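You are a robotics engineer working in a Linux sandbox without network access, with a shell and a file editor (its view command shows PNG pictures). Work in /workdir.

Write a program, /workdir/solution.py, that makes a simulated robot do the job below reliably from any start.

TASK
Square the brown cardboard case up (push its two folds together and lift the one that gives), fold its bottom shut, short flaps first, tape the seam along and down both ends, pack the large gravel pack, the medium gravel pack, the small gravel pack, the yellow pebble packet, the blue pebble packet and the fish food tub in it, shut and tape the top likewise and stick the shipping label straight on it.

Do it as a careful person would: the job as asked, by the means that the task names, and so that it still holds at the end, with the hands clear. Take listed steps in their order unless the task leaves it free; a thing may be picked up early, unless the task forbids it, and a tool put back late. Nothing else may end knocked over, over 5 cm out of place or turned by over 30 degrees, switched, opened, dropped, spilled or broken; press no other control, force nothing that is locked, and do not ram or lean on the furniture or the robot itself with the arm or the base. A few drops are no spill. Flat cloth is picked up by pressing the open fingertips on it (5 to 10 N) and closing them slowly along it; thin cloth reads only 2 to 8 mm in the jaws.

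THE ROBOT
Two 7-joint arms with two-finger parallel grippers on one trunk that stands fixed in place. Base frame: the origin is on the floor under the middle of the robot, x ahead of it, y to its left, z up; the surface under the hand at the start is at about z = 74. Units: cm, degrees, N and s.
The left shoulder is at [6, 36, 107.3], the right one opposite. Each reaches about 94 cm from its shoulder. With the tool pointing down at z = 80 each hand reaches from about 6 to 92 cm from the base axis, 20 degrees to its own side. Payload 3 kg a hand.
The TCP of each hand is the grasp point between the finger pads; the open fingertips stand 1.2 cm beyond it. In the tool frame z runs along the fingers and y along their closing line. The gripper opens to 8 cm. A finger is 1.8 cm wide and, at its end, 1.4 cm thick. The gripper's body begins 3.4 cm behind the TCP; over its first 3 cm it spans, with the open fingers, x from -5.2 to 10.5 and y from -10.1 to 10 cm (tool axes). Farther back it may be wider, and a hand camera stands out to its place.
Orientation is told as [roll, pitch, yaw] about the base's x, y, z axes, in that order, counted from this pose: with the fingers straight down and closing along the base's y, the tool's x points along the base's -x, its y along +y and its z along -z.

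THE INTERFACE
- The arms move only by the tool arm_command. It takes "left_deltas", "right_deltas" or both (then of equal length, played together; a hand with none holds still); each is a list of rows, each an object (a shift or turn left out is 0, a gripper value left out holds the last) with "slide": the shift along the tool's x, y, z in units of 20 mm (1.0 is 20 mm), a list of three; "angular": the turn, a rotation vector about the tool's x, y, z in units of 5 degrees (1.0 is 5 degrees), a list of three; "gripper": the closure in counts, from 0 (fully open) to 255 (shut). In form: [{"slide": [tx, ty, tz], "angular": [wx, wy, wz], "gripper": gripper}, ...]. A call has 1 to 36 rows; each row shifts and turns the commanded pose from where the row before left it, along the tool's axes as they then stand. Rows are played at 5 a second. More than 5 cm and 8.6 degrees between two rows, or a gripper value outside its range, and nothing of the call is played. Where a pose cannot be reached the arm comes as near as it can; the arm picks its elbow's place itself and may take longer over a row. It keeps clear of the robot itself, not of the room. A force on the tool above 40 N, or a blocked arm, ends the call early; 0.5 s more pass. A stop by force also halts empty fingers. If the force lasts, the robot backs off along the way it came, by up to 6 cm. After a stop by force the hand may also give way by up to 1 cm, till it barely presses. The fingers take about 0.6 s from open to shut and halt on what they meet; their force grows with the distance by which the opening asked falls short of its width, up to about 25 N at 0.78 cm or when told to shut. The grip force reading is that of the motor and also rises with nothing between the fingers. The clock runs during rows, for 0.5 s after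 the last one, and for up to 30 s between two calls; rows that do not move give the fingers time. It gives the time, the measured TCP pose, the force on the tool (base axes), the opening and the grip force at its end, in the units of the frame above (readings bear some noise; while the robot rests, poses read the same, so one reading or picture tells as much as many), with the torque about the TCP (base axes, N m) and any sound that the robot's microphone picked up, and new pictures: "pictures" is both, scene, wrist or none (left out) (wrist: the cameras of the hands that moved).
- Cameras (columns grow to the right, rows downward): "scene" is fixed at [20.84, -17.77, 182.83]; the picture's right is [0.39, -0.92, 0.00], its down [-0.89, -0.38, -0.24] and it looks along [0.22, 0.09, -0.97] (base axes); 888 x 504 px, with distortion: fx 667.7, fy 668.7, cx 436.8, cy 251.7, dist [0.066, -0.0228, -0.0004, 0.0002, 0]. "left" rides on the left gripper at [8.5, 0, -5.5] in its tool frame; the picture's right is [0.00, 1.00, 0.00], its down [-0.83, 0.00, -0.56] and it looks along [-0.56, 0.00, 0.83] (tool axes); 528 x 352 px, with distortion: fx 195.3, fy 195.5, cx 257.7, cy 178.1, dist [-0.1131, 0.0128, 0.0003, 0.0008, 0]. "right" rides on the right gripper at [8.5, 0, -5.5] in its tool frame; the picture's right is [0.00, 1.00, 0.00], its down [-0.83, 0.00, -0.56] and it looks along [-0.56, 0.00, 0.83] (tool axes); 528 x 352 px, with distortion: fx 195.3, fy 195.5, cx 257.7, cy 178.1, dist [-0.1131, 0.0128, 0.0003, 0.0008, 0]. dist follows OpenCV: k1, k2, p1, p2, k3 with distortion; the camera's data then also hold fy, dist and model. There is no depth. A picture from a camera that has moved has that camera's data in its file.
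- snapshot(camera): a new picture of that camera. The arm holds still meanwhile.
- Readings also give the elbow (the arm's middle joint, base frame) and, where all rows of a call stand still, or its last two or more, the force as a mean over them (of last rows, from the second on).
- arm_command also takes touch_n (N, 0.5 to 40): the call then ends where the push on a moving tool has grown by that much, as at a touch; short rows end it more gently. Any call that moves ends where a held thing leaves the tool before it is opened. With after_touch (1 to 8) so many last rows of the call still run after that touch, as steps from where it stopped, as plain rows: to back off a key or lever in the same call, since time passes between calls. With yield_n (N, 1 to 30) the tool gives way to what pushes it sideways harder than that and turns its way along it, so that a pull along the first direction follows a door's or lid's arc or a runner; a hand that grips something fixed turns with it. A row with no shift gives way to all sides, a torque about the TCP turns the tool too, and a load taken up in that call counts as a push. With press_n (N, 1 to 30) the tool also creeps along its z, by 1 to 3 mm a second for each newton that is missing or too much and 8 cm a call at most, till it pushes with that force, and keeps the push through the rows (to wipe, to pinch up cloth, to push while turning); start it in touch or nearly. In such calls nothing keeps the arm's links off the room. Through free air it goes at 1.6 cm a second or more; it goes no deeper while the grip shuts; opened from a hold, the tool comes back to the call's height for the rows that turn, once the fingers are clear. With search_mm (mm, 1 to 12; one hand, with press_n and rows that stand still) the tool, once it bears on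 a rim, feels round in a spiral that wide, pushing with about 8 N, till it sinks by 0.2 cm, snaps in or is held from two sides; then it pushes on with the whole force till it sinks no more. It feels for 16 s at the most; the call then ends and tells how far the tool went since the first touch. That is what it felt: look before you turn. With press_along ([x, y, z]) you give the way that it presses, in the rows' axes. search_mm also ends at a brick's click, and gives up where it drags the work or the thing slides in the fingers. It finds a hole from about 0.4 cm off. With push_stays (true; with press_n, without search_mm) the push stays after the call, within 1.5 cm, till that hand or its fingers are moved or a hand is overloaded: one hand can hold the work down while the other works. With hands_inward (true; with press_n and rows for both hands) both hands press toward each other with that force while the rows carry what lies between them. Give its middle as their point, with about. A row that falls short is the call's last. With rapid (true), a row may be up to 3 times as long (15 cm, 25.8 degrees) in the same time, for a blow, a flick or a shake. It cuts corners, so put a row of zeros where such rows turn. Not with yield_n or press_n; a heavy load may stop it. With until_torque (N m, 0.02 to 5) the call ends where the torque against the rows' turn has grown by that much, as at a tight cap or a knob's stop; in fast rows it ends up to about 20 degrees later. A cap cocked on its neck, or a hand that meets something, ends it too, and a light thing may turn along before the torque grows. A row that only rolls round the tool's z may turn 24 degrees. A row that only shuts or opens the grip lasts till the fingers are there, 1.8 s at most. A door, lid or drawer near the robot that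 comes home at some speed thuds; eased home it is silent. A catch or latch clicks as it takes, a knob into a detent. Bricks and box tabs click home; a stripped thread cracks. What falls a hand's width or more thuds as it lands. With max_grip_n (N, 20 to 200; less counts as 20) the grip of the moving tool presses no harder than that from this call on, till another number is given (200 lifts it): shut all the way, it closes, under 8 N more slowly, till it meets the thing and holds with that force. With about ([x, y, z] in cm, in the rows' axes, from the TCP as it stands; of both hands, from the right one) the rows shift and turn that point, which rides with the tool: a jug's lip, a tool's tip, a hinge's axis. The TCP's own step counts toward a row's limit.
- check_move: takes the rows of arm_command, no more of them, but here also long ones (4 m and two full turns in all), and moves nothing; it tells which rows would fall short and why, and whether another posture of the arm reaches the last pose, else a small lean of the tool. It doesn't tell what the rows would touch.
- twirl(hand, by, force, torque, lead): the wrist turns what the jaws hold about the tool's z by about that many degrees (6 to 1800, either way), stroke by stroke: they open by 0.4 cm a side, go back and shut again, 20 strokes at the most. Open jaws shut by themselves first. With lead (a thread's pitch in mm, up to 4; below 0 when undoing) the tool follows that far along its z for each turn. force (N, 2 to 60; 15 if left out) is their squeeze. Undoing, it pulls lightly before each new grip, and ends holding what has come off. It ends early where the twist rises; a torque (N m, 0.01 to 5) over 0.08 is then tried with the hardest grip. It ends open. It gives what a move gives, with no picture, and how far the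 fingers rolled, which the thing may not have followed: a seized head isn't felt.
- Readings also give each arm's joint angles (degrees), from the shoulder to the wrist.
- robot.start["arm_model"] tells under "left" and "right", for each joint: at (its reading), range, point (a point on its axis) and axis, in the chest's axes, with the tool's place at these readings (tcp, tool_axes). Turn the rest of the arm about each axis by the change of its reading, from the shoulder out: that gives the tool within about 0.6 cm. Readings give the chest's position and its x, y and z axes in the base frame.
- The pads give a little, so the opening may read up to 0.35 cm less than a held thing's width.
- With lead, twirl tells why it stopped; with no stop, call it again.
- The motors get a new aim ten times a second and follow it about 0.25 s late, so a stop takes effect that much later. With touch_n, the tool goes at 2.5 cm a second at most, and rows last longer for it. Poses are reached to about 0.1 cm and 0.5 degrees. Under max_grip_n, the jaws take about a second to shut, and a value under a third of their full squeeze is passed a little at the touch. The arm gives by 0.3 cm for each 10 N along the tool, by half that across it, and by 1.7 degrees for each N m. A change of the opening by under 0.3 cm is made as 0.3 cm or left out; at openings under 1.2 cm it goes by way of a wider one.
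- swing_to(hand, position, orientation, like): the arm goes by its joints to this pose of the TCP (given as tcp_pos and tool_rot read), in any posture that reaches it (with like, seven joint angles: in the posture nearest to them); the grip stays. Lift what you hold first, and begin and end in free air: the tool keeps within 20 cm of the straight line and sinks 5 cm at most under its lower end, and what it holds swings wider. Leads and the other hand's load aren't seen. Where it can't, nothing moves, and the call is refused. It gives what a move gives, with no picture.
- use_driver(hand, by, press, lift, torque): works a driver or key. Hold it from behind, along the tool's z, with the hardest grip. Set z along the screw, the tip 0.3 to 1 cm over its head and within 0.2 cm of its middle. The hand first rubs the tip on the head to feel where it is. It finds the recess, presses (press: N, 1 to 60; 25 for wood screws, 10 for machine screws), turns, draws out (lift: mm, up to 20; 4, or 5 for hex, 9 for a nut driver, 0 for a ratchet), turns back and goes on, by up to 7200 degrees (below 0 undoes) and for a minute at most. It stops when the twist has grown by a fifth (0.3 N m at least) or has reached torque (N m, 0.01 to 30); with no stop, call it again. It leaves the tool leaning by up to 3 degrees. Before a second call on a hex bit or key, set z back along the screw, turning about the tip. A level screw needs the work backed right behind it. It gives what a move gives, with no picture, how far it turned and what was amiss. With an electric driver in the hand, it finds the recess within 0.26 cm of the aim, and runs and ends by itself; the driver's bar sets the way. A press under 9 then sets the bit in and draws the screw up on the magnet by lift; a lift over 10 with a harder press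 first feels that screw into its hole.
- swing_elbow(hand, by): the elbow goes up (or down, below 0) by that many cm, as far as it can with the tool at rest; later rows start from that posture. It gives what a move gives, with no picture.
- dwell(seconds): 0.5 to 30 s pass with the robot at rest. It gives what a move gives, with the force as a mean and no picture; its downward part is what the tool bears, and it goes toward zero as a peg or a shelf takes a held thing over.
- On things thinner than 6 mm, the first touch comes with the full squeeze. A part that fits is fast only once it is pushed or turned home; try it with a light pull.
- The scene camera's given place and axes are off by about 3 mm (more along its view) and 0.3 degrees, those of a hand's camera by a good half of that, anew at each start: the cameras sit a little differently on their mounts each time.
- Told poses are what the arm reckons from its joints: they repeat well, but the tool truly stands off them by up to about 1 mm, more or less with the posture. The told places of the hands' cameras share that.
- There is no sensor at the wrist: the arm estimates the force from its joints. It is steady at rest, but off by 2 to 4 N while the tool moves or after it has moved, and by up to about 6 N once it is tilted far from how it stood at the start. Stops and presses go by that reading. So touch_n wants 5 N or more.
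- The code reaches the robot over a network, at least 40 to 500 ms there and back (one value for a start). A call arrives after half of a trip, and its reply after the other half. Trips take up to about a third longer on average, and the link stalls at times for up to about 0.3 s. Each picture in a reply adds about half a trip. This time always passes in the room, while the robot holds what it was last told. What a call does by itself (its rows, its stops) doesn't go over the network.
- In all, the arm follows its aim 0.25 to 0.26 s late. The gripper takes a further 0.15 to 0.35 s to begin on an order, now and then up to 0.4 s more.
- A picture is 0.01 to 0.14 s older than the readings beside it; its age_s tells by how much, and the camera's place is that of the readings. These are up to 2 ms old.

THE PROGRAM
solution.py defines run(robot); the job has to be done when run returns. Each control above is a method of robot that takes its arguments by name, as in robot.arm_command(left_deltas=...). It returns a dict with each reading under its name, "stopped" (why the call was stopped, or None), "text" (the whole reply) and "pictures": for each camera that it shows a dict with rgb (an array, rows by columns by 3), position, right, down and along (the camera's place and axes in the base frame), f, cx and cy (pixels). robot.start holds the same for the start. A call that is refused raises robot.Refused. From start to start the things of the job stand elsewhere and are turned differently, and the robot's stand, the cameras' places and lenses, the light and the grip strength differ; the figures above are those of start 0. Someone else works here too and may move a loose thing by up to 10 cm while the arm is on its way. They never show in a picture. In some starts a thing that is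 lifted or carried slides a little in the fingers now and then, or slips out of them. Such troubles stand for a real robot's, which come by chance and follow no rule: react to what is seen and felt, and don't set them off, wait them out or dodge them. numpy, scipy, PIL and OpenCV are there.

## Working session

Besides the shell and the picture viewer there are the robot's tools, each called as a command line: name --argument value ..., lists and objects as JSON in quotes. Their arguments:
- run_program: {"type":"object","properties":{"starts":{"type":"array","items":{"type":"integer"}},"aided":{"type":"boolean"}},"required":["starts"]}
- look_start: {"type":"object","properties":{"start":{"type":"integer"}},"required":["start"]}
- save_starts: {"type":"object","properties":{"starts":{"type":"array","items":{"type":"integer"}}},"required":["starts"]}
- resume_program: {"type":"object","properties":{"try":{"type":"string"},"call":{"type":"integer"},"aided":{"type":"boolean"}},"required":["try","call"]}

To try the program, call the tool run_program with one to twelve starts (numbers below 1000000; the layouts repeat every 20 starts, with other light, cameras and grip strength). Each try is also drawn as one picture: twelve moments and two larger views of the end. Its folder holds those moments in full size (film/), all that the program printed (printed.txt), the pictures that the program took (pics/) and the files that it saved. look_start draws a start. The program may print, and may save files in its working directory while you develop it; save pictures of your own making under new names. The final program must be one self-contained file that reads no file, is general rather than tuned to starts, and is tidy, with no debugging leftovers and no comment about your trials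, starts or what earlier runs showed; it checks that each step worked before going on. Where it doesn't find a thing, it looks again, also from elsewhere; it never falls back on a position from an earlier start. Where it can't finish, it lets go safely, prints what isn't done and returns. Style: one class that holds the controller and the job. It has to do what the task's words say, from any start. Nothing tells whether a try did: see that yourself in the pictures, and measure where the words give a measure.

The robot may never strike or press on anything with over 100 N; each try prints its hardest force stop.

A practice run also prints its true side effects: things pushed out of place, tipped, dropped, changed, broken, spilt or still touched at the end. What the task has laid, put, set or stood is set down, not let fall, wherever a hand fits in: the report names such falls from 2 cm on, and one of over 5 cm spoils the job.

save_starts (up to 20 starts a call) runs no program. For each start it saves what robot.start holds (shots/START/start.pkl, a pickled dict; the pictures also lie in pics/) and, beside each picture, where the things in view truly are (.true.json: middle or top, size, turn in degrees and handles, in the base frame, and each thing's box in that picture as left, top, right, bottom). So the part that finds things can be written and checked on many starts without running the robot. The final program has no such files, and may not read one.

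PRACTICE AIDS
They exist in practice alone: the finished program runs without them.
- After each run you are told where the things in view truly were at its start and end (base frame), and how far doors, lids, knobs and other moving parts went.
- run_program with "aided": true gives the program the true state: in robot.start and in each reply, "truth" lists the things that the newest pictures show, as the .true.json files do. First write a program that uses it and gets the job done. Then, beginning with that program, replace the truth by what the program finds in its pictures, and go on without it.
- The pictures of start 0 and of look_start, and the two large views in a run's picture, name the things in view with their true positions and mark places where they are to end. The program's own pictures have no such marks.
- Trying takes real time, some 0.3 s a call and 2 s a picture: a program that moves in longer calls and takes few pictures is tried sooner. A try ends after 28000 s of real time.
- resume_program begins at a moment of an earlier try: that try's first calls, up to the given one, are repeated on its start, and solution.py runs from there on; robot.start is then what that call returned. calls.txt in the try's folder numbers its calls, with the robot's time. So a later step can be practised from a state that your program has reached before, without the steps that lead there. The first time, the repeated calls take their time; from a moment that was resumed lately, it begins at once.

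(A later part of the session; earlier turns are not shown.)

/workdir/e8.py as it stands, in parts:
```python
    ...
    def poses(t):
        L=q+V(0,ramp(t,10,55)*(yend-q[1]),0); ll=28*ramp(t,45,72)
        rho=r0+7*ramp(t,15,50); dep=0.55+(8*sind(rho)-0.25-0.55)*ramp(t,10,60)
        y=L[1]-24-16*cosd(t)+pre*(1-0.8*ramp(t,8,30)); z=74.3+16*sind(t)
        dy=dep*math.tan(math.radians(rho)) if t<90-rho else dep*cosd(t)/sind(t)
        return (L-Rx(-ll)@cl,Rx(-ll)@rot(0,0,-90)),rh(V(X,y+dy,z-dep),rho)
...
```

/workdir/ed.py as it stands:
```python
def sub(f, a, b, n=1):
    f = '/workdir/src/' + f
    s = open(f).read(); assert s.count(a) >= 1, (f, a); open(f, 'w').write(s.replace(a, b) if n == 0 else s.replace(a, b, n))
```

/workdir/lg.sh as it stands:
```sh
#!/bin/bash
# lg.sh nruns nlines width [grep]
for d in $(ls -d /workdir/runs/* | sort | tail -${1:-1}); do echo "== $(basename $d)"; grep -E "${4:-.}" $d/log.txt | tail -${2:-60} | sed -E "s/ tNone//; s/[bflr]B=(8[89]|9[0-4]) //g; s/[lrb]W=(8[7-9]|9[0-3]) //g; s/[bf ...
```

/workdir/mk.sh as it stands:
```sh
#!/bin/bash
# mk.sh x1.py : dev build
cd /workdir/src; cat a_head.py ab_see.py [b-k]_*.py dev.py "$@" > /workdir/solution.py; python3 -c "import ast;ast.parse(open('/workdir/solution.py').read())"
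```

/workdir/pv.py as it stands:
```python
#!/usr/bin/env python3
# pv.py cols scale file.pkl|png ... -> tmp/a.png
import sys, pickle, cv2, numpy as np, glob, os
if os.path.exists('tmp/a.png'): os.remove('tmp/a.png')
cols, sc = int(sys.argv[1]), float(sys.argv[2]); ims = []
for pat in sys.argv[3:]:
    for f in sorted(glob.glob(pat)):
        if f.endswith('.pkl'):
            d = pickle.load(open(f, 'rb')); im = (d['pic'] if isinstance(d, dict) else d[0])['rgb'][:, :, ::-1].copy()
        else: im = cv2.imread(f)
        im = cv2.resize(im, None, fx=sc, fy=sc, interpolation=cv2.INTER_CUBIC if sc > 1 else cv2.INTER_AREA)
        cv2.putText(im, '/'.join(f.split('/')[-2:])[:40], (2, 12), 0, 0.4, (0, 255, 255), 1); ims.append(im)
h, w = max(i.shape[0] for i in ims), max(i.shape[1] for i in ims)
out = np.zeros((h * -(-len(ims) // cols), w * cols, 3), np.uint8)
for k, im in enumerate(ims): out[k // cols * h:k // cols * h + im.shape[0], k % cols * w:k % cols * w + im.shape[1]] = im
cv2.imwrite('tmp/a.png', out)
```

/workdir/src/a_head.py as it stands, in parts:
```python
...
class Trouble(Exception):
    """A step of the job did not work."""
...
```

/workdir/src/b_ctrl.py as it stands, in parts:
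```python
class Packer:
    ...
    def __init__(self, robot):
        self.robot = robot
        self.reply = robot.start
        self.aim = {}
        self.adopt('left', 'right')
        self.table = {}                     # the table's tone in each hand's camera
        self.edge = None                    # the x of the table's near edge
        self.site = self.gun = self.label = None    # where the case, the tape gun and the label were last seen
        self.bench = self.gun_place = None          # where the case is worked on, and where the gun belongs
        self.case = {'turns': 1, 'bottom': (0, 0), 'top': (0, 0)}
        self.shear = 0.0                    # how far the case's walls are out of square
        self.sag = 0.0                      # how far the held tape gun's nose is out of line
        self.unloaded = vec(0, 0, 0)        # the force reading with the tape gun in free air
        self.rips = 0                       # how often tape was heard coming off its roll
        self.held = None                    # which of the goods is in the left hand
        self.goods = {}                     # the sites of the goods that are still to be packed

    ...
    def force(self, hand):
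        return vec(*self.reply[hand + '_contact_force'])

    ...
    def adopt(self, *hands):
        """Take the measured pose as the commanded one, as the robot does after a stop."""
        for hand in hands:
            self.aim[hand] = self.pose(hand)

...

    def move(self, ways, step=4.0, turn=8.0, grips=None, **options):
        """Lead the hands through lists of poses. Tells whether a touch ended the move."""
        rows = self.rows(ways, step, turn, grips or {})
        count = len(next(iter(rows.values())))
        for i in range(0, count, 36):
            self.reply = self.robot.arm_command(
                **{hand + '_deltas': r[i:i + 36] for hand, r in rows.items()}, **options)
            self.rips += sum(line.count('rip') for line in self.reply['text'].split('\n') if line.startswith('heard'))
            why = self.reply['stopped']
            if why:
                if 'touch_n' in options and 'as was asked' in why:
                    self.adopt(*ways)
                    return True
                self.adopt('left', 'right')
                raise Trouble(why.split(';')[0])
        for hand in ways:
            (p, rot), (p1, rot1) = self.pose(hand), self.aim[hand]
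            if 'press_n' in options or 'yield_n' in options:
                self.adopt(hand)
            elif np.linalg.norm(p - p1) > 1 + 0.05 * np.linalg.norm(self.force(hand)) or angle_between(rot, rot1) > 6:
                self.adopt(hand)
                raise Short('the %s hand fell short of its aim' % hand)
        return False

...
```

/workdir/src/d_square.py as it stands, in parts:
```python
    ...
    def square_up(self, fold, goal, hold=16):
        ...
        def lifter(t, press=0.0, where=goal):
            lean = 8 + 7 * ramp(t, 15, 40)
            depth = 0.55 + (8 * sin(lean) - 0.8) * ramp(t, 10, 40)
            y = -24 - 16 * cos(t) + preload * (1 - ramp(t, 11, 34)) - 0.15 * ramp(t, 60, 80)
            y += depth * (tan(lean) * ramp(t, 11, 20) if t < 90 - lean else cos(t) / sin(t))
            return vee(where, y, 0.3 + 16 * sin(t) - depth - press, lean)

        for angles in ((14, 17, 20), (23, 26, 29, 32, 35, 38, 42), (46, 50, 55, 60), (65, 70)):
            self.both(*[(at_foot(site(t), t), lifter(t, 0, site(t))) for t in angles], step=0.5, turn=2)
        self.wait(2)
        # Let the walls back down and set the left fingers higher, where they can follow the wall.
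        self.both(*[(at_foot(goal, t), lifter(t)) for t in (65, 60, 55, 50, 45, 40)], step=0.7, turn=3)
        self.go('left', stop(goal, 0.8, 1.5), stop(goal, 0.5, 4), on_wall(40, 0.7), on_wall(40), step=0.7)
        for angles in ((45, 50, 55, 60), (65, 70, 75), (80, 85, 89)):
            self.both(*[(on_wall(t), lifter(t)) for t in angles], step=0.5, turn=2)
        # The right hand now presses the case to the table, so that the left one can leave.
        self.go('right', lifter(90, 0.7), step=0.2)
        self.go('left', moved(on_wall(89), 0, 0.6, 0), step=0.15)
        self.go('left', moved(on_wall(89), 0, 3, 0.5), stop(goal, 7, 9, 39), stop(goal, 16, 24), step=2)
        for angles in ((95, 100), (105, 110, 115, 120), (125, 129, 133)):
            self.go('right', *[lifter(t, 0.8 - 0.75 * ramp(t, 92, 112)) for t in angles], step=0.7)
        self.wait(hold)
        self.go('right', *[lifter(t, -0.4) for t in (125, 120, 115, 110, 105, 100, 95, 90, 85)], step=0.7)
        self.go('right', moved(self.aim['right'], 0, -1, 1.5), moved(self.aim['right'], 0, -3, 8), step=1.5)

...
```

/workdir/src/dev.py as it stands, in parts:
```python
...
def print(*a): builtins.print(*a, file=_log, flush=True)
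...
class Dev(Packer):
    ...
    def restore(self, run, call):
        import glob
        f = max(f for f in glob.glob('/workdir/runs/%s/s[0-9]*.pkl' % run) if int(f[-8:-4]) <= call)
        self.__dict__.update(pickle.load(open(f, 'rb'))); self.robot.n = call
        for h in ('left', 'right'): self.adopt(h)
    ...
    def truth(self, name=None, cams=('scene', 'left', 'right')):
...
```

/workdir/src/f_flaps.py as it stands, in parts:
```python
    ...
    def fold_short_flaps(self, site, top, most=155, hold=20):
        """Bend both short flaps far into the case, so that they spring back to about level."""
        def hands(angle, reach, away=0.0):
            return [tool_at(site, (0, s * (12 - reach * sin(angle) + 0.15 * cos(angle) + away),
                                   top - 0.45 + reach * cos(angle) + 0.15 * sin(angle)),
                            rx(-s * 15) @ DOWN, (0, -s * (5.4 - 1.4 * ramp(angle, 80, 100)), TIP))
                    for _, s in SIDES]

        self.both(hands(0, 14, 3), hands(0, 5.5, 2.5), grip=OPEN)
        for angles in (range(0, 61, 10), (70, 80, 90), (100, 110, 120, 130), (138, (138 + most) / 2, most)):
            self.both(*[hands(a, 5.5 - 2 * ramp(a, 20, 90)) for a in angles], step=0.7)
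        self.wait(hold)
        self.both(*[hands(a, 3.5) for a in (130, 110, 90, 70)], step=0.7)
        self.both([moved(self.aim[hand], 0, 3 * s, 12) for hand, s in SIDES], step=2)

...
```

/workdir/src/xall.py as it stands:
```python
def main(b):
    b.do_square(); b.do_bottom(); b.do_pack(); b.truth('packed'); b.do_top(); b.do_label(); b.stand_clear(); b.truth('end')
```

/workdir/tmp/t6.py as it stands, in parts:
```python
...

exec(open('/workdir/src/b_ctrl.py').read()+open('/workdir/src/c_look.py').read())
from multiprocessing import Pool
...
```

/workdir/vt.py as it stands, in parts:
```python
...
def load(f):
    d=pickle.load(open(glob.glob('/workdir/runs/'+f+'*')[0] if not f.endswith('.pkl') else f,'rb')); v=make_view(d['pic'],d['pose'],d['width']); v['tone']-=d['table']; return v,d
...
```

```bash
cd /workdir; cat > src/x18.py <<'E'
def main(b):
    b.restore('101_start1', 34); b.verbose = True; b.fmt = '%s=%.1f'
    print(b.reply['text'][:900]); b.truth('a')
    print([(k, t['centre'], t.get('now')) for k, t in b.truth().items() if k[1] == 'W'])
E
./mk.sh x18.py; python3 - <<'E'
import pickle
d=pickle.load(open('/workdir/shots/1/start.pkl','rb'))
print([j['range'] for j in d['arm_model']['right']['joints']] if 'joints' in d['arm_model']['right'] else d['arm_model']['right'])
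E
```

```text
{'at': [5.09, 2.59, 3.32, 113.98, -0.15, 63.47, 8.51], 'range': [[-164.0, 164.0], [-99.0, 99.0], [-164.0, 164.0], [6.0, 174.0], [-164.0, 164.0], [-33.0, 179.0], [-209.0, 119.0]], 'point': [[6.0, -36.0, 0.0], [6.0, -36.0, 0.0], [7.42, -35.87, 31.57], [15.58, -34.67, 31.2], [53.2, -29.08, 21.4], [53.2, -29.08, 21.4], [61.89, -27.78, 10.69]], 'axis': [[0.0, 0.0, 1.0], [-0.0887, 0.9961, 0.0], [0.045, 0.004, 0.999], [-0.1462, 0.9893, 0.0026], [0.8846, 0.1319, -0.4473], [-0.1473, 0.9891, 0.0003], [-0.0008, 0.0002, -1.0]], 'slides': [False, False, False, False, False, False, False], 'tcp': [61.89, -27.78, 0.69], 'tool_axes': [[-1.0, 0.0007, 0.0008], [0.0007, 1.0, 0.0002], [-0.0008, 0.0002, -1.0]]}
```

resume_program --try "101_start1" --call 34 --aided true

```text
start 1: the program ran to its end; ended at 67 s after 6 calls; force stops 1, the hardest at 40 N; side effects: order box right is still touched; order box back is still touched; order box left is still touched; order box left top is still touched; picture: runs/103_start1/film.png
truly, at the start (base frame, cm): brown cardboard case middle [44.6, -13.7, 74.1], turned -95.0 degrees; large gravel pack middle [47.1, 15.1, 76.3], turned 4.0 degrees; brown cardboard case inside top [40.1, -13.3, 82.3], turned -95.0 degrees; medium gravel pack middle [46.2, 23.3, 76.0], turned 7.0 degrees; small gravel pack middle [45.3, 31.6, 75.8], turned 10.0 degrees; yellow pebble packet middle [36.4, 14.0, 75.7], turned 8.0 degrees; blue pebble packet middle [35.5, 22.2, 75.7], turned 3.0 degrees; fish food tub middle [34.7, 30.5, 76.3], turned 6.0 degrees; shipping label middle [63.6, -49.3, 81.5], turned -88.0 degrees; order tray middle [41.7, 22.9, 74.6], turned 6.0 degrees; teal t-shirt middle [71.1, 27.9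, 77.4], its own corners (two of the hem, then the upper outer ends) [[72.3, 24.7, 75.2], [73.0, 27.3, 74.5], [79.8, 33.8, 74.5], [61.2, 25.2, 74.6]], the middle of its top edge [69.5, 32.3, 74.6], 21% lying open; pink washing tub middle [71.0, 27.8, 77.5], turned 0.0 degrees; brown cardboard case back top flap middle [52.2, -30.4, 75.0], turned to 0.0 degrees (shut 90.0, open 0.0); cardboard case leaflet middle [81.2, -11.6, 87.3], turned -82.0 degrees; brown cardboard case right top flap middle [51.5, -34.3, 74.4], turned to -0.0 degrees (shut 90.0, open 0.0); brown cardboard case front top flap middle [53.6, -14.4, 74.1], turned to 0.0 degrees (shut 90.0, open 0.0)
truly, at the end (base frame, cm): brown cardboard case middle [43.7, -25.9, 74.2], turned -90.0 degrees; large gravel pack middle [47.1, 15.1, 76.3], turned 4.0 degrees; medium gravel pack middle [46.2, 23.3, 76.0], turned 7.0 degrees; yellow pebble packet middle [36.4, 14.0, 75.7], turned 8.0 degrees; blue pebble packet middle [35.5, 22.2, 75.7], turned 3.0 degrees; fish food tub middle [34.7, 30.5, 76.3], turned 6.0 degrees; shipping label middle [63.6, -49.3, 81.5], turned -88.0 degrees; brown cardboard case left wall middle [43.6, -16.3, 82.0], turned to 71.8 degrees (shut 90.0, open 0.0); brown cardboard case right wall middle [43.8, -40.6, 81.9], turned to 71.8 degrees (shut 90.0, open 0.0); brown cardboard case back wall middle [43.7, -30.9, 89.7], turned to 108.2 degrees (shut 90.0, open 0.0); brown cardboard case left top flap middle [52.3, -16.3, 82.0], turned to 0.5 degrees (shut 90.0, open 0.0); brown cardboard case left bottom flap middle [34.9, -16.3, 82.0], turned to -0.0 degrees (shut 90.0, open 0.0); brown cardboard case right top flap middle [52.5, -40.5, 81.9], turned to -0.0 degrees (shut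 90.0, open 0.0); brown cardboard case right bottom flap middle [35.1, -40.6, 81.9], turned to -0.0 degrees (shut 90.0, open 0.0); brown cardboard case back top flap middle [52.7, -30.9, 89.7], turned to -0.0 degrees (shut 90.0, open 0.0); brown cardboard case back bottom flap middle [34.7, -31.0, 89.7], turned to -0.0 degrees (shut 90.0, open 0.0)
truly, parts that move: brown cardboard case back top flap turns from 90 (shut) to 0 (open) degrees: 0 at the start, 0 to 0 on the way, -0 at the end; brown cardboard case right top flap turns from 90 (shut) to 0 (open) degrees: -0 at the start, -0 to -0 on the way, -0 at the end; brown cardboard case front top flap turns from 90 (shut) to 0 (open) degrees: 0 at the start, 0 to 0 on the way, 0 at the end; brown cardboard case right bottom flap turns from 90 (shut) to 0 (open) degrees: -0 at the start, -0 to -0 on the way, -0 at the end; brown cardboard case right wall turns from 90 (shut) to 0 (open) degrees: 2 at the start, 2 to 72.1 on the way, 71.8 at the end; brown cardboard case left wall turns from 90 (shut) to 0 (open) degrees: 2 at the start, 2 to 72.1 on the way, 71.8 at the end; brown cardboard case left bottom flap turns from 90 (shut) to 0 (open) degrees: 0 at the start, 0 to 0 on the way, -0 at the end; brown cardboard case left top flap turns from 90 (shut) to 0 (open) degrees: 0 at the start, 0 to 0.5 on the way, 0.5 at the end
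```

```bash
cd /workdir; ./lg.sh 1 50 400; ./pv.py 1 0.9 runs/103_start1/a.png
```

```text
== 103_start1
clock: 63.9
left_tcp_pos: [44.02, -13.34, 78.25]
left_tool_rot: [0.0, -22.9, -89.7]
left_contact_force: [-0.7, 1.1, -2.1]
left_torque: [0.2, -0.25, -0.01]
left_width: 8.01
left_grip_force: 0.2
left_joint angles: [16.0, 44.0, 31.1, 119.7, -25.2, 6.9, -28.2]
left_elbow: [30.8, 24.51, 125.09]
right_tcp_pos: [43.8, -39.26, 90.06]
right_tool_rot: [14.6, 0.1, -0.1]
right_contact_force: [-0.3, -2.8, -0.1]
right_torque: [0.07, 0.09, -0.07]
right_width: 8.01
right_grip_force: 0.2
right_joint angles: [-7.5, -8.4, -0.7, 157.3, 24.9, 36.0, -29.0]
right_elbow: [9.5, -36.61, 139.8]
left joints allow a turn about the tool's z of: [210.0, -210.0]
right joints allow a turn about the tool's z of: [150.0, -180.0]
chest position: [0.03, 0.01, 107.29]
chest axes: [[1.0, 0.0, -0.0001], [0.0, 1.0, 0.0], [0.0001, 0.0, 1.0]]
stops so far: 1, the hardest at 40 N
stopped in row 9 (right hand): the force on the too
  truth a t=64 lW=71.8
  truth None t=64 lW=71.8
[('lW', [43.6, -16.3, 82.0], 71.8), ('rW', [43.8, -40.6, 81.9], 71.8), ('bW', [43.7, -30.9, 89.7], 108.2)]
confirm 
```

```bash
cd /workdir; cat runs/*/log.txt runs/*/printed.txt 2>/dev/null | grep -o "stopped in row.*" | sed -E 's/row [0-9]+/row N/; s/(left|right) hand/H/; s/[0-9.]+ (N|cm)/X \1/g' | cut -c1-260 | sort | uniq -c | sort -rn | head -14
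```

```text
     32 stopped in row N (H): the force on the tool changed by as much as was asked; the commanded pose now l
     26 stopped in row N (H): the force on the tool passed its limit at X N (the readings are from after the stop)
     10 stopped in row N (H): the force on the tool passed its limit at X N (the readings are from after the
      7 stopped in row N (H): the force on the tool changed by as much as was asked; the commanded pose now 
      6 stopped in row N (H): the force on the tool changed by as much as was asked; the commanded pose now lies on the row's line, as far along as the tool got
      5 stopped in row N (H): the force on the tool passed its limit at X N (the readings are from after the stop).
      4 stopped in row N (H): the arm was blocked (forearm on the other arm); the commanded pose is now the me
      3 stopped in row N (H): the force on the tool changed by as much as was asked; the commanded pose now li
      2 stopped in row N (H): the held thing left the tool.
      2 stopped in row N (H): the held thing left the tool heard: thud
      2 stopped in row N (H): the held thing left the tool
      2 stopped in row N (H): the force on the tool passed its limit at X N (the readings are from after the stop); the commanded pose is now the measured one
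      1 stopped in row N (H): the held thing left the tool clock: 35.9 | left_tcp_pos: [45.91, 20.03, 121.98] | left_tool_rot: [0.2, -0.4, 0.1] | left_contact_force: [-1.4, -0.1, -0.5] | left_torque: [-0.11, -0.12, 0.0] | left_width: 8.0 | left_grip_force: 0.1 | left_
      1 stopped in row N (H): the held thing left the tool clock: 221.8 | left_tcp_pos: [33.98, 20.02, 115.96] | left_tool_rot: [-0.1, -0.1, -0.1] | left_contact_force: [-0.3, -0.1, 0.1] | left_torque: [0.11, 0.06, 0.05] | left_width: 8.0 | left_grip_force: 0.1 | left
```

```bash
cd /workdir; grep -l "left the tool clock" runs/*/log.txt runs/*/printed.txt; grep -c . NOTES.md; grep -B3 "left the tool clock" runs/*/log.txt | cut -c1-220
```

```text
runs/075_start25/log.txt
runs/075_start5/log.txt
38
runs/075_start25/log.txt-t206 tape gun(64.6 -64.1 -0.7) err(0.3 -0.2 0.3) q0.58 
runs/075_start25/log.txt-take_gun:791 L(34.0 20.0 116.0) F(0 0 0) R(61.4 -65.8 107.0) F(0 1 1) rW=2 TROUBLE stopped in row 14 (right hand): the held thing left the tool heard: thud
runs/075_start25/log.txt-    q (26 -44 3 145 2 79 27) (-21 6 -9 117 18 40 -41) []
runs/075_start25/log.txt:EXC stopped in row 14 (right hand): the held thing left the tool clock: 221.8 | left_tcp_pos: [33.98, 20.02, 115.96] | left_tool_rot: [-0.1, -0.1, -0.1] | left_contact_force: [-0.3, -0.1, 0.1] | 
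--
runs/075_start5/log.txt-t21 tape gun(63.9 -64.2 -1.8) err(0.1 -0.2 0.2) q0.61 
runs/075_start5/log.txt-take_gun:791 L(45.9 20.0 122.0) F(-1 0 0) R(60.7 -65.7 90.8) F(-1 1 -1) rW=2 TROUBLE stopped in row 6 (right hand): the held thing left the tool
runs/075_start5/log.txt-    q (20 -24 2 121 0 82 21) (-23 20 -5 123 32 20 -54) []
runs/075_start5/log.txt:EXC stopped in row 6 (right hand): the held thing left the tool clock: 35.9 | left_tcp_pos: [45.91, 20.03, 121.98] | left_tool_rot: [0.2, -0.4, 0.1] | left_contact_force: [-1.4, -0.1, -0.5] | left
```

```bash
cd /workdir; cat > tmp/e1.py <<'E'
from ed import sub
sub('b_ctrl.py', '''    def move(self, ways, step=4.0, turn=8.0, grips=None, **options):
        """Lead the hands through lists of poses. Tells whether a touch ended the move."""
''', '''    def move(self, ways, step=4.0, turn=8.0, grips=None, persist=False, **options):
        """Lead the hands through lists of poses. Tells whether a touch ended the move.
        With persist, the move is taken up once more after a jolt that leaves no lasting force."""
''')
sub('b_ctrl.py', '''                self.adopt('left', 'right')
                raise Trouble(why.split(';')[0])
''', '''                self.adopt('left', 'right')
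                if persist and all(np.linalg.norm(self.force(hand)) < 20 for hand in ways):
                    gaps = [[np.linalg.norm(p - self.aim[hand][0]) for p, _ in way] for hand, way in ways.items()]
                    rest = {hand: way[np.argmin(np.sum(gaps, axis=0)):] for hand, way in ways.items()}
                    return self.move(rest, step, turn, grips, **options)
                raise Trouble(why.split(';')[0])
''')
import re
s = open('src/d_square.py').read()
s = s.replace("for t in angles], step=0.5, turn=2)", "for t in angles], step=0.5, turn=2, persist=True)")
s = s.replace("45, 40)], step=0.7, turn=3)", "45, 40)], step=0.7, turn=3, persist=True)")
s = s.replace("for t in angles], step=0.7)", "for t in angles], step=0.7, persist=True)")
open('src/d_square.py', 'w').write(s)
s = open('src/f_flaps.py').read()
s = s.replace("for a in angles], step=0.7)", "for a in angles], step=0.7, persist=True)")
open('src/f_flaps.py', 'w').write(s)
E
python3 -c "exec(open('tmp/e1.py').read())"; grep -c persist src/[df]_*; ./mk.sh xall.py
```

```text
src/d_square.py:4
src/f_flaps.py:4
```

run_program --starts '[1,0,3,4,6,7]' --aided true

```text
start 1: the program ran to its end; ended at 762 s after 327 calls; force stops 0; side effects: none; picture: runs/104_start1/film.png
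truly, at the start (base frame, cm): brown cardboard case middle [44.6, -13.7, 74.1], turned -95.0 degrees; large gravel pack middle [47.1, 15.1, 76.3], turned 4.0 degrees; brown cardboard case inside top [40.1, -13.3, 82.3], turned -95.0 degrees; medium gravel pack middle [46.2, 23.3, 76.0], turned 7.0 degrees; small gravel pack middle [45.3, 31.6, 75.8], turned 10.0 degrees; yellow pebble packet middle [36.4, 14.0, 75.7], turned 8.0 degrees; blue pebble packet middle [35.5, 22.2, 75.7], turned 3.0 degrees; fish food tub middle [34.7, 30.5, 76.3], turned 6.0 degrees; shipping label middle [63.6, -49.3, 81.5], turned -88.0 degrees; order tray middle [41.7, 22.9, 74.6], turned 6.0 degrees; teal t-shirt middle [71.1, 27.9, 77.4], its own corners (two of the hem, then the upper outer ends) [[72.3, 24.7, 75.2], [73.0, 27.3, 74.5], [79.8, 33.8, 74.5], [61.2, 25.2, 74.6]], the middle of its top edge [69.5, 32.3, 74.6], 21% lying open; pink washing tub middle [71.0, 27.8, 77.5], turned 0.0 degrees; brown cardboard case back top flap middle [52.2, -30.4, 75.0], turned to 0.0 degrees (shut 90.0, open 0.0); cardboard case leaflet middle [81.2, -11.6, 87.3], turned -82.0 degrees; brown cardboard case right top flap middle [51.5, -34.3, 74.4], turned to -0.0 degrees (shut 90.0, open 0.0); brown cardboard case front top flap middle [53.6, -14.4, 74.1], turned to 0.0 degrees (shut 90.0, open 0.0)
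truly, at the end (base frame, cm): brown cardboard case middle [54.2, -26.1, 79.1], turned -90.0 degrees; large gravel pack middle [44.7, -35.3, 76.6], turned -5.0 degrees; brown cardboard case inside top [46.0, -26.0, 74.7], turned -90.0 degrees; medium gravel pack middle [46.5, -19.3, 76.3], turned 2.0 degrees; small gravel pack middle [46.8, -26.5, 75.7], turned -1.0 degrees; yellow pebble packet middle [45.8, -33.3, 79.7], turned -1.0 degrees; blue pebble packet middle [45.8, -19.5, 79.2], turned 2.0 degrees; fish food tub middle [34.7, 30.5, 76.3], turned 6.0 degrees; shipping label middle [63.6, -49.3, 81.5], turned -88.0 degrees; order tray middle [41.7, 22.9, 74.6], turned 6.0 degrees; brown cardboard case right top flap middle [46.1, -41.8, 86.0], turned to -57.3 degrees (shut 90.0, open 0.0); teal t-shirt middle [71.1, 27.9, 77.4], its own corners (two of the hem, then the upper outer ends) [[72.3, 24.7, 75.2], [73.0, 27.3, 74.5], [79.8, 33.8, 74.5], [61.2, 25.2, 74.6]], the middle of its top edge [69.5, 32.3, 74.6], 21% lying open; pink washing tub middle [71.0, 27.8, 77.5], turned 0.0 degrees; blue tape gun middle [45.1, -66.5, 76.9], turned 12.0 degrees; brown cardboard case left top flap middle [46.0, -10.7, 86.0], turned to -56.6 degrees (shut 90.0, open 0.0)
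truly, parts that move: brown cardboard case back top flap turns from 90 (shut) to 0 (open) degrees: 0 at the start, -97 to 1.2 on the way, -56.5 at the end; brown cardboard case right top flap turns from 90 (shut) to 0 (open) degrees: -0 at the start, -98.2 to -0 on the way, -57.3 at the end; brown cardboard case front top flap turns from 90 (shut) to 0 (open) degrees: 0 at the start, -99.7 to 1.4 on the way, -58.2 at the end; brown cardboard case back wall turns from 90 (shut) to 0 (open) degrees: 178 at the start, 45.7 to 178 on the way, 91.3 at the end; brown cardboard case left top flap turns from 90 (shut) to 0 (open) degrees: 0 at the start, -97.1 to 0 on the way, -56.6 at the end; brown cardboard case right bottom flap turns from 90 (shut) to 0 (open) degrees: -0 at the start, -0 to 154.8 on the way, 89.9 at the end; brown cardboard case right wall turns from 90 (shut) to 0 (open) degrees: 2 at the start, 2 to 134.3 on the way, 88.7 at the end; brown cardboard case left wall turns from 90 (shut) to 0 (open) degrees: 2 at the start, 2 to 92 on the way, 88.7 at the end

start 0: the program ran to its end; ended at 438 s after 220 calls; force stops 0; side effects: none; picture: runs/104_start0/film.png
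truly, at the start (base frame, cm): large gravel pack middle [37.7, 2.0, 76.3], turned -92.0 degrees; brown cardboard case inside top [44.5, -20.0, 82.3], turned -90.0 degrees; medium gravel pack middle [46.0, 2.0, 76.0], turned -89.0 degrees; small gravel pack middle [54.3, 2.0, 75.8], turned -86.0 degrees; yellow pebble packet middle [37.7, 12.7, 75.7], turned -88.0 degrees; blue pebble packet middle [46.0, 12.7, 75.7], turned -93.0 degrees; fish food tub middle [54.3, 12.7, 76.3], turned -90.0 degrees; shipping label middle [66.5, -55.0, 81.5], turned -90.0 degrees; brown cardboard case back wall middle [49.0, -36.0, 75.0], turned to 178.0 degrees (shut 90.0, open 0.0); brown cardboard case back bottom flap middle [40.0, -36.0, 75.0], turned to 0.0 degrees (shut 90.0, open 0.0); brown cardboard case back top flap middle [58.0, -36.0, 75.0], turned to 0.0 degrees (shut 90.0, open 0.0); order tray middle [46.0, 6.5, 74.6], turned -90.0 degrees; brown cardboard case front bottom flap middle [40.0, -20.0, 74.1], turned to 0.0 degrees (shut 90.0, open 0.0); brown cardboard case front top flap middle [58.0, -20.0, 74.1], turned to 0.0 degrees (shut 90.0, open 0.0); brown cardboard case left bottom flap middle [40.3, -16.0, 74.8], turned to 0.0 degrees (shut 90.0, open 0.0); brown cardboard case left wall middle [49.0, -16.0, 74.8], turned to 2.0 degrees (shut 90.0, open 0.0)
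truly, at the end (base frame, cm): brown cardboard case middle [56.2, -31.2, 79.1], turned -90.0 degrees; large gravel pack middle [37.7, 2.0, 76.3], turned -92.0 degrees; brown cardboard case inside top [48.1, -31.2, 74.7], turned -90.0 degrees; medium gravel pack middle [45.9, 2.6, 76.0], turned -87.0 degrees; small gravel pack middle [54.3, 2.0, 75.8], turned -86.0 degrees; yellow pebble packet middle [37.7, 12.7, 75.7], turned -88.0 degrees; blue pebble packet middle [46.0, 12.7, 75.7], turned -93.0 degrees; fish food tub middle [54.3, 12.7, 76.3], turned -90.0 degrees; shipping label middle [66.5, -55.0, 81.5], turned -90.0 degrees; brown cardboard case right top flap middle [48.1, -43.6, 87.9], turned to -0.0 degrees (shut 90.0, open 0.0); brown cardboard case right wall middle [48.1, -43.6, 79.2], turned to 88.4 degrees (shut 90.0, open 0.0); brown cardboard case front top flap middle [56.2, -31.2, 88.2], turned to 0.8 degrees (shut 90.0, open 0.0); brown cardboard case back top flap middle [40.0, -31.6, 88.2], turned to 1.0 degrees (shut 90.0, open 0.0); blue tape gun middle [49.3, -67.1, 76.9], turned 9.0 degrees; brown cardboard case right bottom flap middle [48.0, -39.5, 74.5], turned to 90.0 degrees (shut 90.0, open 0.0); label feeder middle [70.0, -55.0, 77.7], turned -90.0 degrees
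truly, parts that move: brown cardboard case back wall turns from 90 (shut) to 0 (open) degrees: 178 at the start, 46.3 to 178 on the way, 91.6 at the end; brown cardboard case back bottom flap turns from 90 (shut) to 0 (open) degrees: 0 at the start, 0 to 90.3 on the way, 89.9 at the end; brown cardboard case back top flap turns from 90 (shut) to 0 (open) degrees: 0 at the start, 0 to 1 on the way, 1 at the end; brown cardboard case front bottom flap turns from 90 (shut) to 0 (open) degrees: 0 at the start, 0 to 90.3 on the way, 90.3 at the end; brown cardboard case front top flap turns from 90 (shut) to 0 (open) degrees: 0 at the start, 0 to 1.3 on the way, 0.8 at the end; brown cardboard case left bottom flap turns from 90 (shut) to 0 (open) degrees: 0 at the start, 0 to 147.7 on the way, 90 at the end; brown cardboard case left wall turns from 90 (shut) to 0 (open) degrees: 2 at the start, 2 to 133.7 on the way, 88.4 at the end; brown cardboard case left top flap turns from 90 (shut) to 0 (open) degrees: 0 at the start, 0 to 0 on the way, 0 at the end

start 3: the program ran to its end; ended at 1099 s after 557 calls; force stops 0; side effects: none; picture: runs/104_start3/film.png
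truly, at the start (base frame, cm): brown cardboard case middle [45.9, -18.8, 74.1], turned -81.0 degrees; large gravel pack middle [38.3, 20.7, 76.3], turned -180.0 degrees; brown cardboard case inside top [41.5, -19.5, 82.3], turned -81.0 degrees; medium gravel pack middle [38.7, 12.4, 76.0], turned -177.0 degrees; small gravel pack middle [39.0, 4.1, 75.8], turned -174.0 degrees; yellow pebble packet middle [49.0, 21.2, 75.7], turned -176.0 degrees; blue pebble packet middle [49.3, 12.9, 75.7], turned 179.0 degrees; fish food tub middle [49.7, 4.6, 76.3], turned -178.0 degrees; shipping label middle [66.9, -50.0, 81.5], turned -90.0 degrees; brown cardboard case back top flap middle [57.3, -33.2, 75.0], turned to 0.0 degrees (shut 90.0, open 0.0); brown cardboard case back wall middle [48.3, -34.6, 75.0], turned to 178.0 degrees (shut 90.0, open 0.0); order tray middle [43.2, 12.6, 74.6], turned -178.0 degrees; label feeder middle [70.4, -50.0, 77.7], turned -90.0 degrees; brown cardboard case back bottom flap middle [39.4, -36.0, 75.0], turned to 0.0 degrees (shut 90.0, open 0.0); brown cardboard case front top flap middle [54.8, -17.4, 74.1], turned to 0.0 degrees (shut 90.0, open 0.0); brown cardboard case left wall middle [45.3, -14.8, 74.8], turned to 2.0 degrees (shut 90.0, open 0.0)
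truly, at the end (base frame, cm): brown cardboard case middle [55.2, -26.2, 79.1], turned -87.0 degrees; shipping label middle [42.5, -26.7, 84.3], turned 3.0 degrees; brown cardboard case right top flap middle [47.4, -34.8, 83.8], turned to 89.9 degrees (shut 90.0, open 0.0); brown cardboard case back top flap middle [43.0, -27.1, 84.1], turned to 90.2 degrees (shut 90.0, open 0.0); brown cardboard case right wall middle [47.6, -38.9, 79.1], turned to 88.6 degrees (shut 90.0, open 0.0); brown cardboard case front top flap middle [51.2, -26.4, 84.1], turned to 90.0 degrees (shut 90.0, open 0.0); brown cardboard case back wall middle [39.0, -27.3, 79.1], turned to 91.4 degrees (shut 90.0, open 0.0); order tray middle [43.1, 12.6, 74.6], turned -178.0 degrees
truly, parts that move: brown cardboard case back top flap turns from 90 (shut) to 0 (open) degrees: 0 at the start, -99.9 to 90.3 on the way, 90.2 at the end; brown cardboard case back wall turns from 90 (shut) to 0 (open) degrees: 178 at the start, 46.4 to 178 on the way, 91.4 at the end; brown cardboard case back bottom flap turns from 90 (shut) to 0 (open) degrees: 0 at the start, 0 to 90.3 on the way, 90 at the end; brown cardboard case front top flap turns from 90 (shut) to 0 (open) degrees: 0 at the start, -99.1 to 90.1 on the way, 90 at the end; brown cardboard case left wall turns from 90 (shut) to 0 (open) degrees: 2 at the start, 2 to 133.6 on the way, 88.6 at the end; brown cardboard case left top flap turns from 90 (shut) to 0 (open) degrees: 0 at the start, -98.2 to 101.4 on the way, 89.9 at the end; brown cardboard case left bottom flap turns from 90 (shut) to 0 (open) degrees: 0 at the start, 0 to 148.6 on the way, 89.7 at the end; brown cardboard case front bottom flap turns from 90 (shut) to 0 (open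) degrees: 0 at the start, 0 to 90.4 on the way, 90 at the end

start 4: the program ran to its end; ended at 1072 s after 499 calls; force stops 0; side effects: none; picture: runs/104_start4/film.png
truly, at the start (base frame, cm): brown cardboard case middle [51.3, -9.9, 74.1], turned -77.0 degrees; large gravel pack middle [41.8, 13.5, 76.3], turned -95.0 degrees; brown cardboard case inside top [46.9, -10.9, 82.3], turned -77.0 degrees; medium gravel pack middle [50.0, 13.1, 76.0], turned -92.0 degrees; small gravel pack middle [58.3, 12.7, 75.8], turned -89.0 degrees; yellow pebble packet middle [42.3, 24.2, 75.7], turned -91.0 degrees; blue pebble packet middle [50.6, 23.8, 75.7], turned -96.0 degrees; fish food tub middle [58.9, 23.3, 76.3], turned -93.0 degrees; shipping label middle [72.0, -44.7, 81.5], turned -89.0 degrees; brown cardboard case back wall middle [54.8, -25.5, 75.0], turned to 178.0 degrees (shut 90.0, open 0.0); brown cardboard case back top flap middle [63.6, -23.6, 75.0], turned to 0.0 degrees (shut 90.0, open 0.0); brown cardboard case back bottom flap middle [46.0, -27.5, 75.0], turned to 0.0 degrees (shut 90.0, open 0.0); order tray middle [50.3, 17.6, 74.6], turned -93.0 degrees; label feeder middle [75.5, -44.6, 77.7], turned -89.0 degrees; brown cardboard case front top flap middle [60.1, -8.0, 74.1], turned to 0.0 degrees (shut 90.0, open 0.0); brown cardboard case front bottom flap middle [42.5, -11.9, 74.1], turned to 0.0 degrees (shut 90.0, open 0.0)
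truly, at the end (base frame, cm): brown cardboard case middle [60.3, -21.4, 79.1], turned -89.0 degrees; shipping label middle [47.8, -21.7, 84.3], turned 1.0 degrees; brown cardboard case right top flap middle [52.1, -29.8, 83.8], turned to 89.9 degrees (shut 90.0, open 0.0); brown cardboard case back top flap middle [48.0, -22.0, 84.1], turned to 90.2 degrees (shut 90.0, open 0.0); brown cardboard case right wall middle [52.3, -33.9, 79.1], turned to 88.4 degrees (shut 90.0, open 0.0); order tray middle [50.3, 17.6, 74.6], turned -93.0 degrees
truly, parts that move: brown cardboard case back wall turns from 90 (shut) to 0 (open) degrees: 178 at the start, 46.1 to 178 on the way, 91.6 at the end; brown cardboard case back top flap turns from 90 (shut) to 0 (open) degrees: 0 at the start, -99.1 to 90.3 on the way, 90.2 at the end; brown cardboard case back bottom flap turns from 90 (shut) to 0 (open) degrees: 0 at the start, 0 to 90.3 on the way, 90 at the end; brown cardboard case front top flap turns from 90 (shut) to 0 (open) degrees: 0 at the start, -96.1 to 90.4 on the way, 90 at the end; brown cardboard case front bottom flap turns from 90 (shut) to 0 (open) degrees: 0 at the start, 0 to 90.4 on the way, 90 at the end; brown cardboard case left wall turns from 90 (shut) to 0 (open) degrees: 2 at the start, 2 to 133.9 on the way, 88.4 at the end; brown cardboard case left top flap turns from 90 (shut) to 0 (open) degrees: 0 at the start, -99.2 to 102.1 on the way, 89.9 at the end; brown cardboard case left bottom flap turns from 90 (shut) to 0 (open) degrees: 0 at the start, 0 to 152.1 on the way, 89.7 at the end

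start 6: the program ran to its end; ended at 978 s after 497 calls; force stops 0; side effects: none; picture: runs/104_start6/film.png
truly, at the start (base frame, cm): brown cardboard case middle [64.0, -10.0, 74.1], turned -90.0 degrees; large gravel pack middle [63.3, 14.9, 76.3], turned 2.0 degrees; brown cardboard case inside top [59.5, -10.0, 82.3], turned -90.0 degrees; medium gravel pack middle [62.7, 23.2, 76.0], turned 5.0 degrees; small gravel pack middle [62.0, 31.4, 75.8], turned 8.0 degrees; yellow pebble packet middle [52.6, 14.1, 75.7], turned 6.0 degrees; blue pebble packet middle [52.0, 22.3, 75.7], turned 1.0 degrees; fish food tub middle [51.4, 30.6, 76.3], turned 4.0 degrees; shipping label middle [81.5, -45.0, 81.5], turned -90.0 degrees; brown cardboard case back bottom flap middle [55.0, -26.0, 75.0], turned to 0.0 degrees (shut 90.0, open 0.0); brown cardboard case back wall middle [64.0, -26.0, 75.0], turned to 178.0 degrees (shut 90.0, open 0.0); brown cardboard case front bottom flap middle [55.0, -10.0, 74.1], turned to 0.0 degrees (shut 90.0, open 0.0); order tray middle [58.2, 22.8, 74.6], turned 4.0 degrees; brown cardboard case back top flap middle [73.1, -26.0, 75.0], turned to 0.0 degrees (shut 90.0, open 0.0); brown cardboard case left bottom flap middle [55.3, -6.0, 74.8], turned to 0.0 degrees (shut 90.0, open 0.0); brown cardboard case left wall middle [64.0, -6.0, 74.8], turned to 2.0 degrees (shut 90.0, open 0.0)
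truly, at the end (base frame, cm): brown cardboard case middle [60.6, -21.2, 79.1], turned -90.0 degrees; shipping label middle [48.0, -20.9, 84.3], turned 0.0 degrees; brown cardboard case right top flap middle [52.3, -29.6, 83.8], turned to 90.0 degrees (shut 90.0, open 0.0); brown cardboard case right wall middle [52.4, -33.6, 79.1], turned to 87.7 degrees (shut 90.0, open 0.0); brown cardboard case back top flap middle [48.4, -21.8, 84.1], turned to 90.2 degrees (shut 90.0, open 0.0)
truly, parts that move: brown cardboard case back bottom flap turns from 90 (shut) to 0 (open) degrees: 0 at the start, 0 to 90.3 on the way, 90 at the end; brown cardboard case back wall turns from 90 (shut) to 0 (open) degrees: 178 at the start, 46.3 to 178 on the way, 92.3 at the end; brown cardboard case front bottom flap turns from 90 (shut) to 0 (open) degrees: 0 at the start, 0 to 90.4 on the way, 90 at the end; brown cardboard case back top flap turns from 90 (shut) to 0 (open) degrees: 0 at the start, -101.9 to 90.3 on the way, 90.2 at the end; brown cardboard case left bottom flap turns from 90 (shut) to 0 (open) degrees: 0 at the start, 0 to 148.2 on the way, 89.7 at the end; brown cardboard case left wall turns from 90 (shut) to 0 (open) degrees: 2 at the start, 2 to 133.7 on the way, 87.7 at the end; brown cardboard case front top flap turns from 90 (shut) to 0 (open) degrees: 0 at the start, -95.5 to 90.4 on the way, 89.9 at the end; brown cardboard case left top flap turns from 90 (shut) to 0 (open) degrees: 0 at the start, -99.5 to 102.7 on the way, 90 at the end

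start 7: the program ran to its end; ended at 1130 s after 564 calls; force stops 0; side effects: none; picture: runs/104_start7/film.png
truly, at the start (base frame, cm): brown cardboard case middle [42.6, -11.3, 74.1], turned -90.0 degrees; large gravel pack middle [36.5, 12.5, 76.3], turned -91.0 degrees; brown cardboard case inside top [38.1, -11.3, 82.3], turned -90.0 degrees; medium gravel pack middle [44.8, 12.7, 76.0], turned -88.0 degrees; small gravel pack middle [53.1, 12.9, 75.8], turned -85.0 degrees; yellow pebble packet middle [36.2, 23.2, 75.7], turned -86.0 degrees; blue pebble packet middle [44.5, 23.4, 75.7], turned -91.0 degrees; fish food tub middle [52.8, 23.6, 76.3], turned -88.0 degrees; shipping label middle [69.5, -44.8, 81.5], turned -90.0 degrees; brown cardboard case back top flap middle [51.7, -27.2, 75.0], turned to 0.0 degrees (shut 90.0, open 0.0); brown cardboard case back wall middle [42.7, -27.3, 75.0], turned to 178.0 degrees (shut 90.0, open 0.0); order tray middle [44.7, 17.2, 74.6], turned -88.0 degrees; brown cardboard case back bottom flap middle [33.6, -27.3, 75.0], turned to 0.0 degrees (shut 90.0, open 0.0); brown cardboard case front top flap middle [51.6, -11.2, 74.1], turned to 0.0 degrees (shut 90.0, open 0.0); teal t-shirt middle [76.1, 32.9, 77.4], its own corners (two of the hem, then the upper outer ends) [[77.3, 29.7, 75.2], [77.9, 32.3, 74.5], [84.7, 38.8, 74.5], [66.2, 30.2, 74.6]], the middle of its top edge [74.4, 37.3, 74.6], 21% lying open; pink washing tub middle [76.0, 32.8, 77.5], turned 0.0 degrees
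truly, at the end (base frame, cm): brown cardboard case middle [55.9, -21.7, 79.1], turned -88.0 degrees; shipping label middle [43.9, -22.5, 84.3], turned 3.0 degrees; brown cardboard case right top flap middle [48.0, -30.2, 83.8], turned to 89.9 degrees (shut 90.0, open 0.0); brown cardboard case right wall middle [48.1, -34.2, 79.1], turned to 88.9 degrees (shut 90.0, open 0.0); brown cardboard case back top flap middle [43.6, -22.4, 84.1], turned to 90.2 degrees (shut 90.0, open 0.0); order tray middle [44.7, 17.2, 74.6], turned -88.0 degrees; brown cardboard case front top flap middle [51.8, -21.8, 84.1], turned to 90.0 degrees (shut 90.0, open 0.0)
truly, parts that move: brown cardboard case back top flap turns from 90 (shut) to 0 (open) degrees: 0 at the start, -99.1 to 90.3 on the way, 90.2 at the end; brown cardboard case back wall turns from 90 (shut) to 0 (open) degrees: 178 at the start, 46.5 to 178 on the way, 91.1 at the end; brown cardboard case back bottom flap turns from 90 (shut) to 0 (open) degrees: 0 at the start, 0 to 90.3 on the way, 90 at the end; brown cardboard case front top flap turns from 90 (shut) to 0 (open) degrees: 0 at the start, -101.3 to 90.5 on the way, 90 at the end; brown cardboard case left top flap turns from 90 (shut) to 0 (open) degrees: 0 at the start, -97 to 101.7 on the way, 89.9 at the end; brown cardboard case left wall turns from 90 (shut) to 0 (open) degrees: 2 at the start, 2 to 133.5 on the way, 88.9 at the end; brown cardboard case front bottom flap turns from 90 (shut) to 0 (open) degrees: 0 at the start, 0 to 90.4 on the way, 90 at the end; brown cardboard case left bottom flap turns from 90 (shut) to 0 (open) degrees: 0 at the start, 0 to 150.1 on the way, 89.7 at the end
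```

```bash
cd /workdir; ./sm.sh 6 | grep -v "label seen\|label("
```

```text
== 104_start0
tape 0.0 6.5 5.8
ABORT the left arm could not swing: it found no way there; nothing moved ['do_pack:1365', 'turn_to:1353', 'find_case:1459', 'find_case:674', 'find:1487', 'find:628', 'stand:671', 'beside:658']
  truth abort t=438 bT=1 fT=1 rB=90 rW=88

== 104_start1
c71 case(46.4 -25.6 -0.1 3.7)  err(0.2 -0.2 -0.4) q0.75 lW=86
tape 0.0 6.8 6.0
find_good:1148 L(35.4 30.5 93.4) F(0 -1 -2) R(30.0 -62.0 116.0) F(0 -1 0) lT=-57 rT=-57 c312 TROUBLE the left hand fell short of its aim
    q (-42 -98 81 174 87 86 -200) (-15 -42 -25 140 -17 80 -31) []
Trying again, as the left hand fell short of its aim.
find_good:1148 L(35.0 30.3 94.4) F(-2 -2 -1) R(30.1 -62.0 116.0) F(-1 0 1) lT=-57 rT=-57 c315 TROUBLE the left hand fell short of its aim
    q (-41 -99 78 174 84 86 -199) (-15 -42 -25 140 -17 80 -31) []
Trying again, as the left hand fell short of its aim.
find_good:1148 L(35.0 30.3 94.5) F(-1 -2 0) R(30.1 -62.0 116.0) F(0 -1 0) lT=-57 rT=-57 c318 TROUBLE the left hand fell short of its aim
    q (-41 -99 78 174 84 86 -200) (-15 -42 -25 140 -17 80 -31) []
Trying again, as the left hand fell short of its aim.
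find_good:1148 L(35.0 30.3 94.5) F(-1 -2 -3) R(30.1 -62.0 116.0) F(-1 -1 -1) lT=-57 rT=-57 c321 TROUBLE the left hand fell short of its aim
    q (-41 -99 78 174 84 86 -199) (-15 -42 -25 140 -17 80 -31) []
Trying again, as the left hand fell short of its aim.
find_good:1148 L(35.1 30.2 94.5) F(-1 -1 -1) R(30.1 -62.0 116.0) F(-1 -1 1) lT=-57 rT=-57 c324 TROUBLE the left hand fell short of its aim
    q (-41 -99 78 174 84 86 -199) (-15 -42 -25 140 -17 80 -31) []
ABORT the left hand fell short of its aim ['do_pack:1372', 'pack:1463', 'pack:1234', 'retry:557', 'once:1225', 'find_goods:1499', 'find_goods:1148', 'go:499']
  truth abort t=760 lT=-57 rT=-57
l(-1.3 -8.9 2.6)t0 m(0.1 7.1 2.3)t0 s(0.5 -0.1 1.7)t0 y(-0.4 -6.9 5.7)t3 b(-0.6 6.9 5.2)t1
== 104_start3
tape 0.0 6.5 6.5
pick:1191 L(38.8 12.5 83.7) F(2 -1 -1) w3.89 R(30.1 -62.0 116.0) F(0 2 1) bT=-58 lB=90 lT=-57 lW=89 rT=-58 c268 TROUBLE stopped in row 3 (left hand): the held thing left the tool
    q (-69 -22 108 163 -26 -8 -106) (-14 -42 -25 140 -17 80 -31) []
Trying again, as stopped in row 3 (left hand): the held thing left the tool.
pick:1191 L(39.3 12.3 83.7) F(2 -1 -1) w3.89 R(30.1 -62.0 116.0) F(-2 0 1) bT=-58 lB=90 lT=-57 lW=89 rT=-58 c281 TROUBLE stopped in row 3 (left hand): the held thing left the tool
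    q (-71 -22 107 160 -43 -6 -91) (-14 -42 -25 140 -17 80 -31) []
Trying again, as stopped in row 3 (left hand): the held thing left the tool.
return_gu:991 L(45.7 -18.4 95.6) F(3 -3 -2) R(47.1 -68.5 92.1) F(0 -2 0) bT=90 fT=90 lT=90 lW=89 rT=90 c456 TROUBLE stopped in row 24 (right hand): the held thing left the tool heard: thud
    q (111 43 -52 124 32 -15 18) (-28 6 -11 139 41 26 -84) []
Trying again, as stopped in row 24 (right hand): the held thing left the tool.
tape 0.0 7.0 7.0
  truth end t=1098 bT=90 fT=90 rT=90 rW=89
l(-1.0 -7.8 2.6)t0 m(-0.3 7.2 2.3)t0 s(0.8 -0.1 1.7)t0 y(-0.6 -7.1 5.8)t1 b(-0.8 7.1 5.2)t1 t(0.3 0.0 5.0)t1
== 104_start4
c72 case(52.9 -20.8 0.4 3.6)  err(0.1 0.0 0.2) q0.80 lW=87
tape 0.0 7.0 6.5
tape 0.0 7.0 7.0
  truth end t=1071 bT=90 rT=90 rW=88
l(-1.5 -7.8 2.6)t0 m(-1.2 7.1 2.3)t0 s(0.4 0.2 1.7)t0 y(-1.3 -6.6 5.7)t3 b(-1.4 7.2 5.2)t1 t(0.1 0.2 5.0)t1
== 104_start6
tape 0.0 6.8 6.2
tape 0.0 7.0 7.0
  truth end t=978 bT=90 rT=90 rW=88
l(-0.7 -7.0 2.6)t0 m(-0.1 7.3 2.3)t0 s(0.6 0.2 1.7)t0 y(-0.5 -6.6 5.7)t3 b(-0.9 7.1 5.2)t1 t(0.6 0.3 5.0)t1
== 104_start7
tape 0.0 6.5 5.8
tape 2.0 7.0 7.0
tape 0.0 7.0 7.0
  truth end t=1130 bT=90 fT=90 rT=90 rW=89
l(-0.7 -7.9 2.6)t0 m(0.1 7.0 2.3)t0 s(1.0 0.1 1.7)t0 y(-0.7 -6.8 5.8)t3 b(-0.4 7.4 5.2)t1 t(0.6 0.1 5.0)t1
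```

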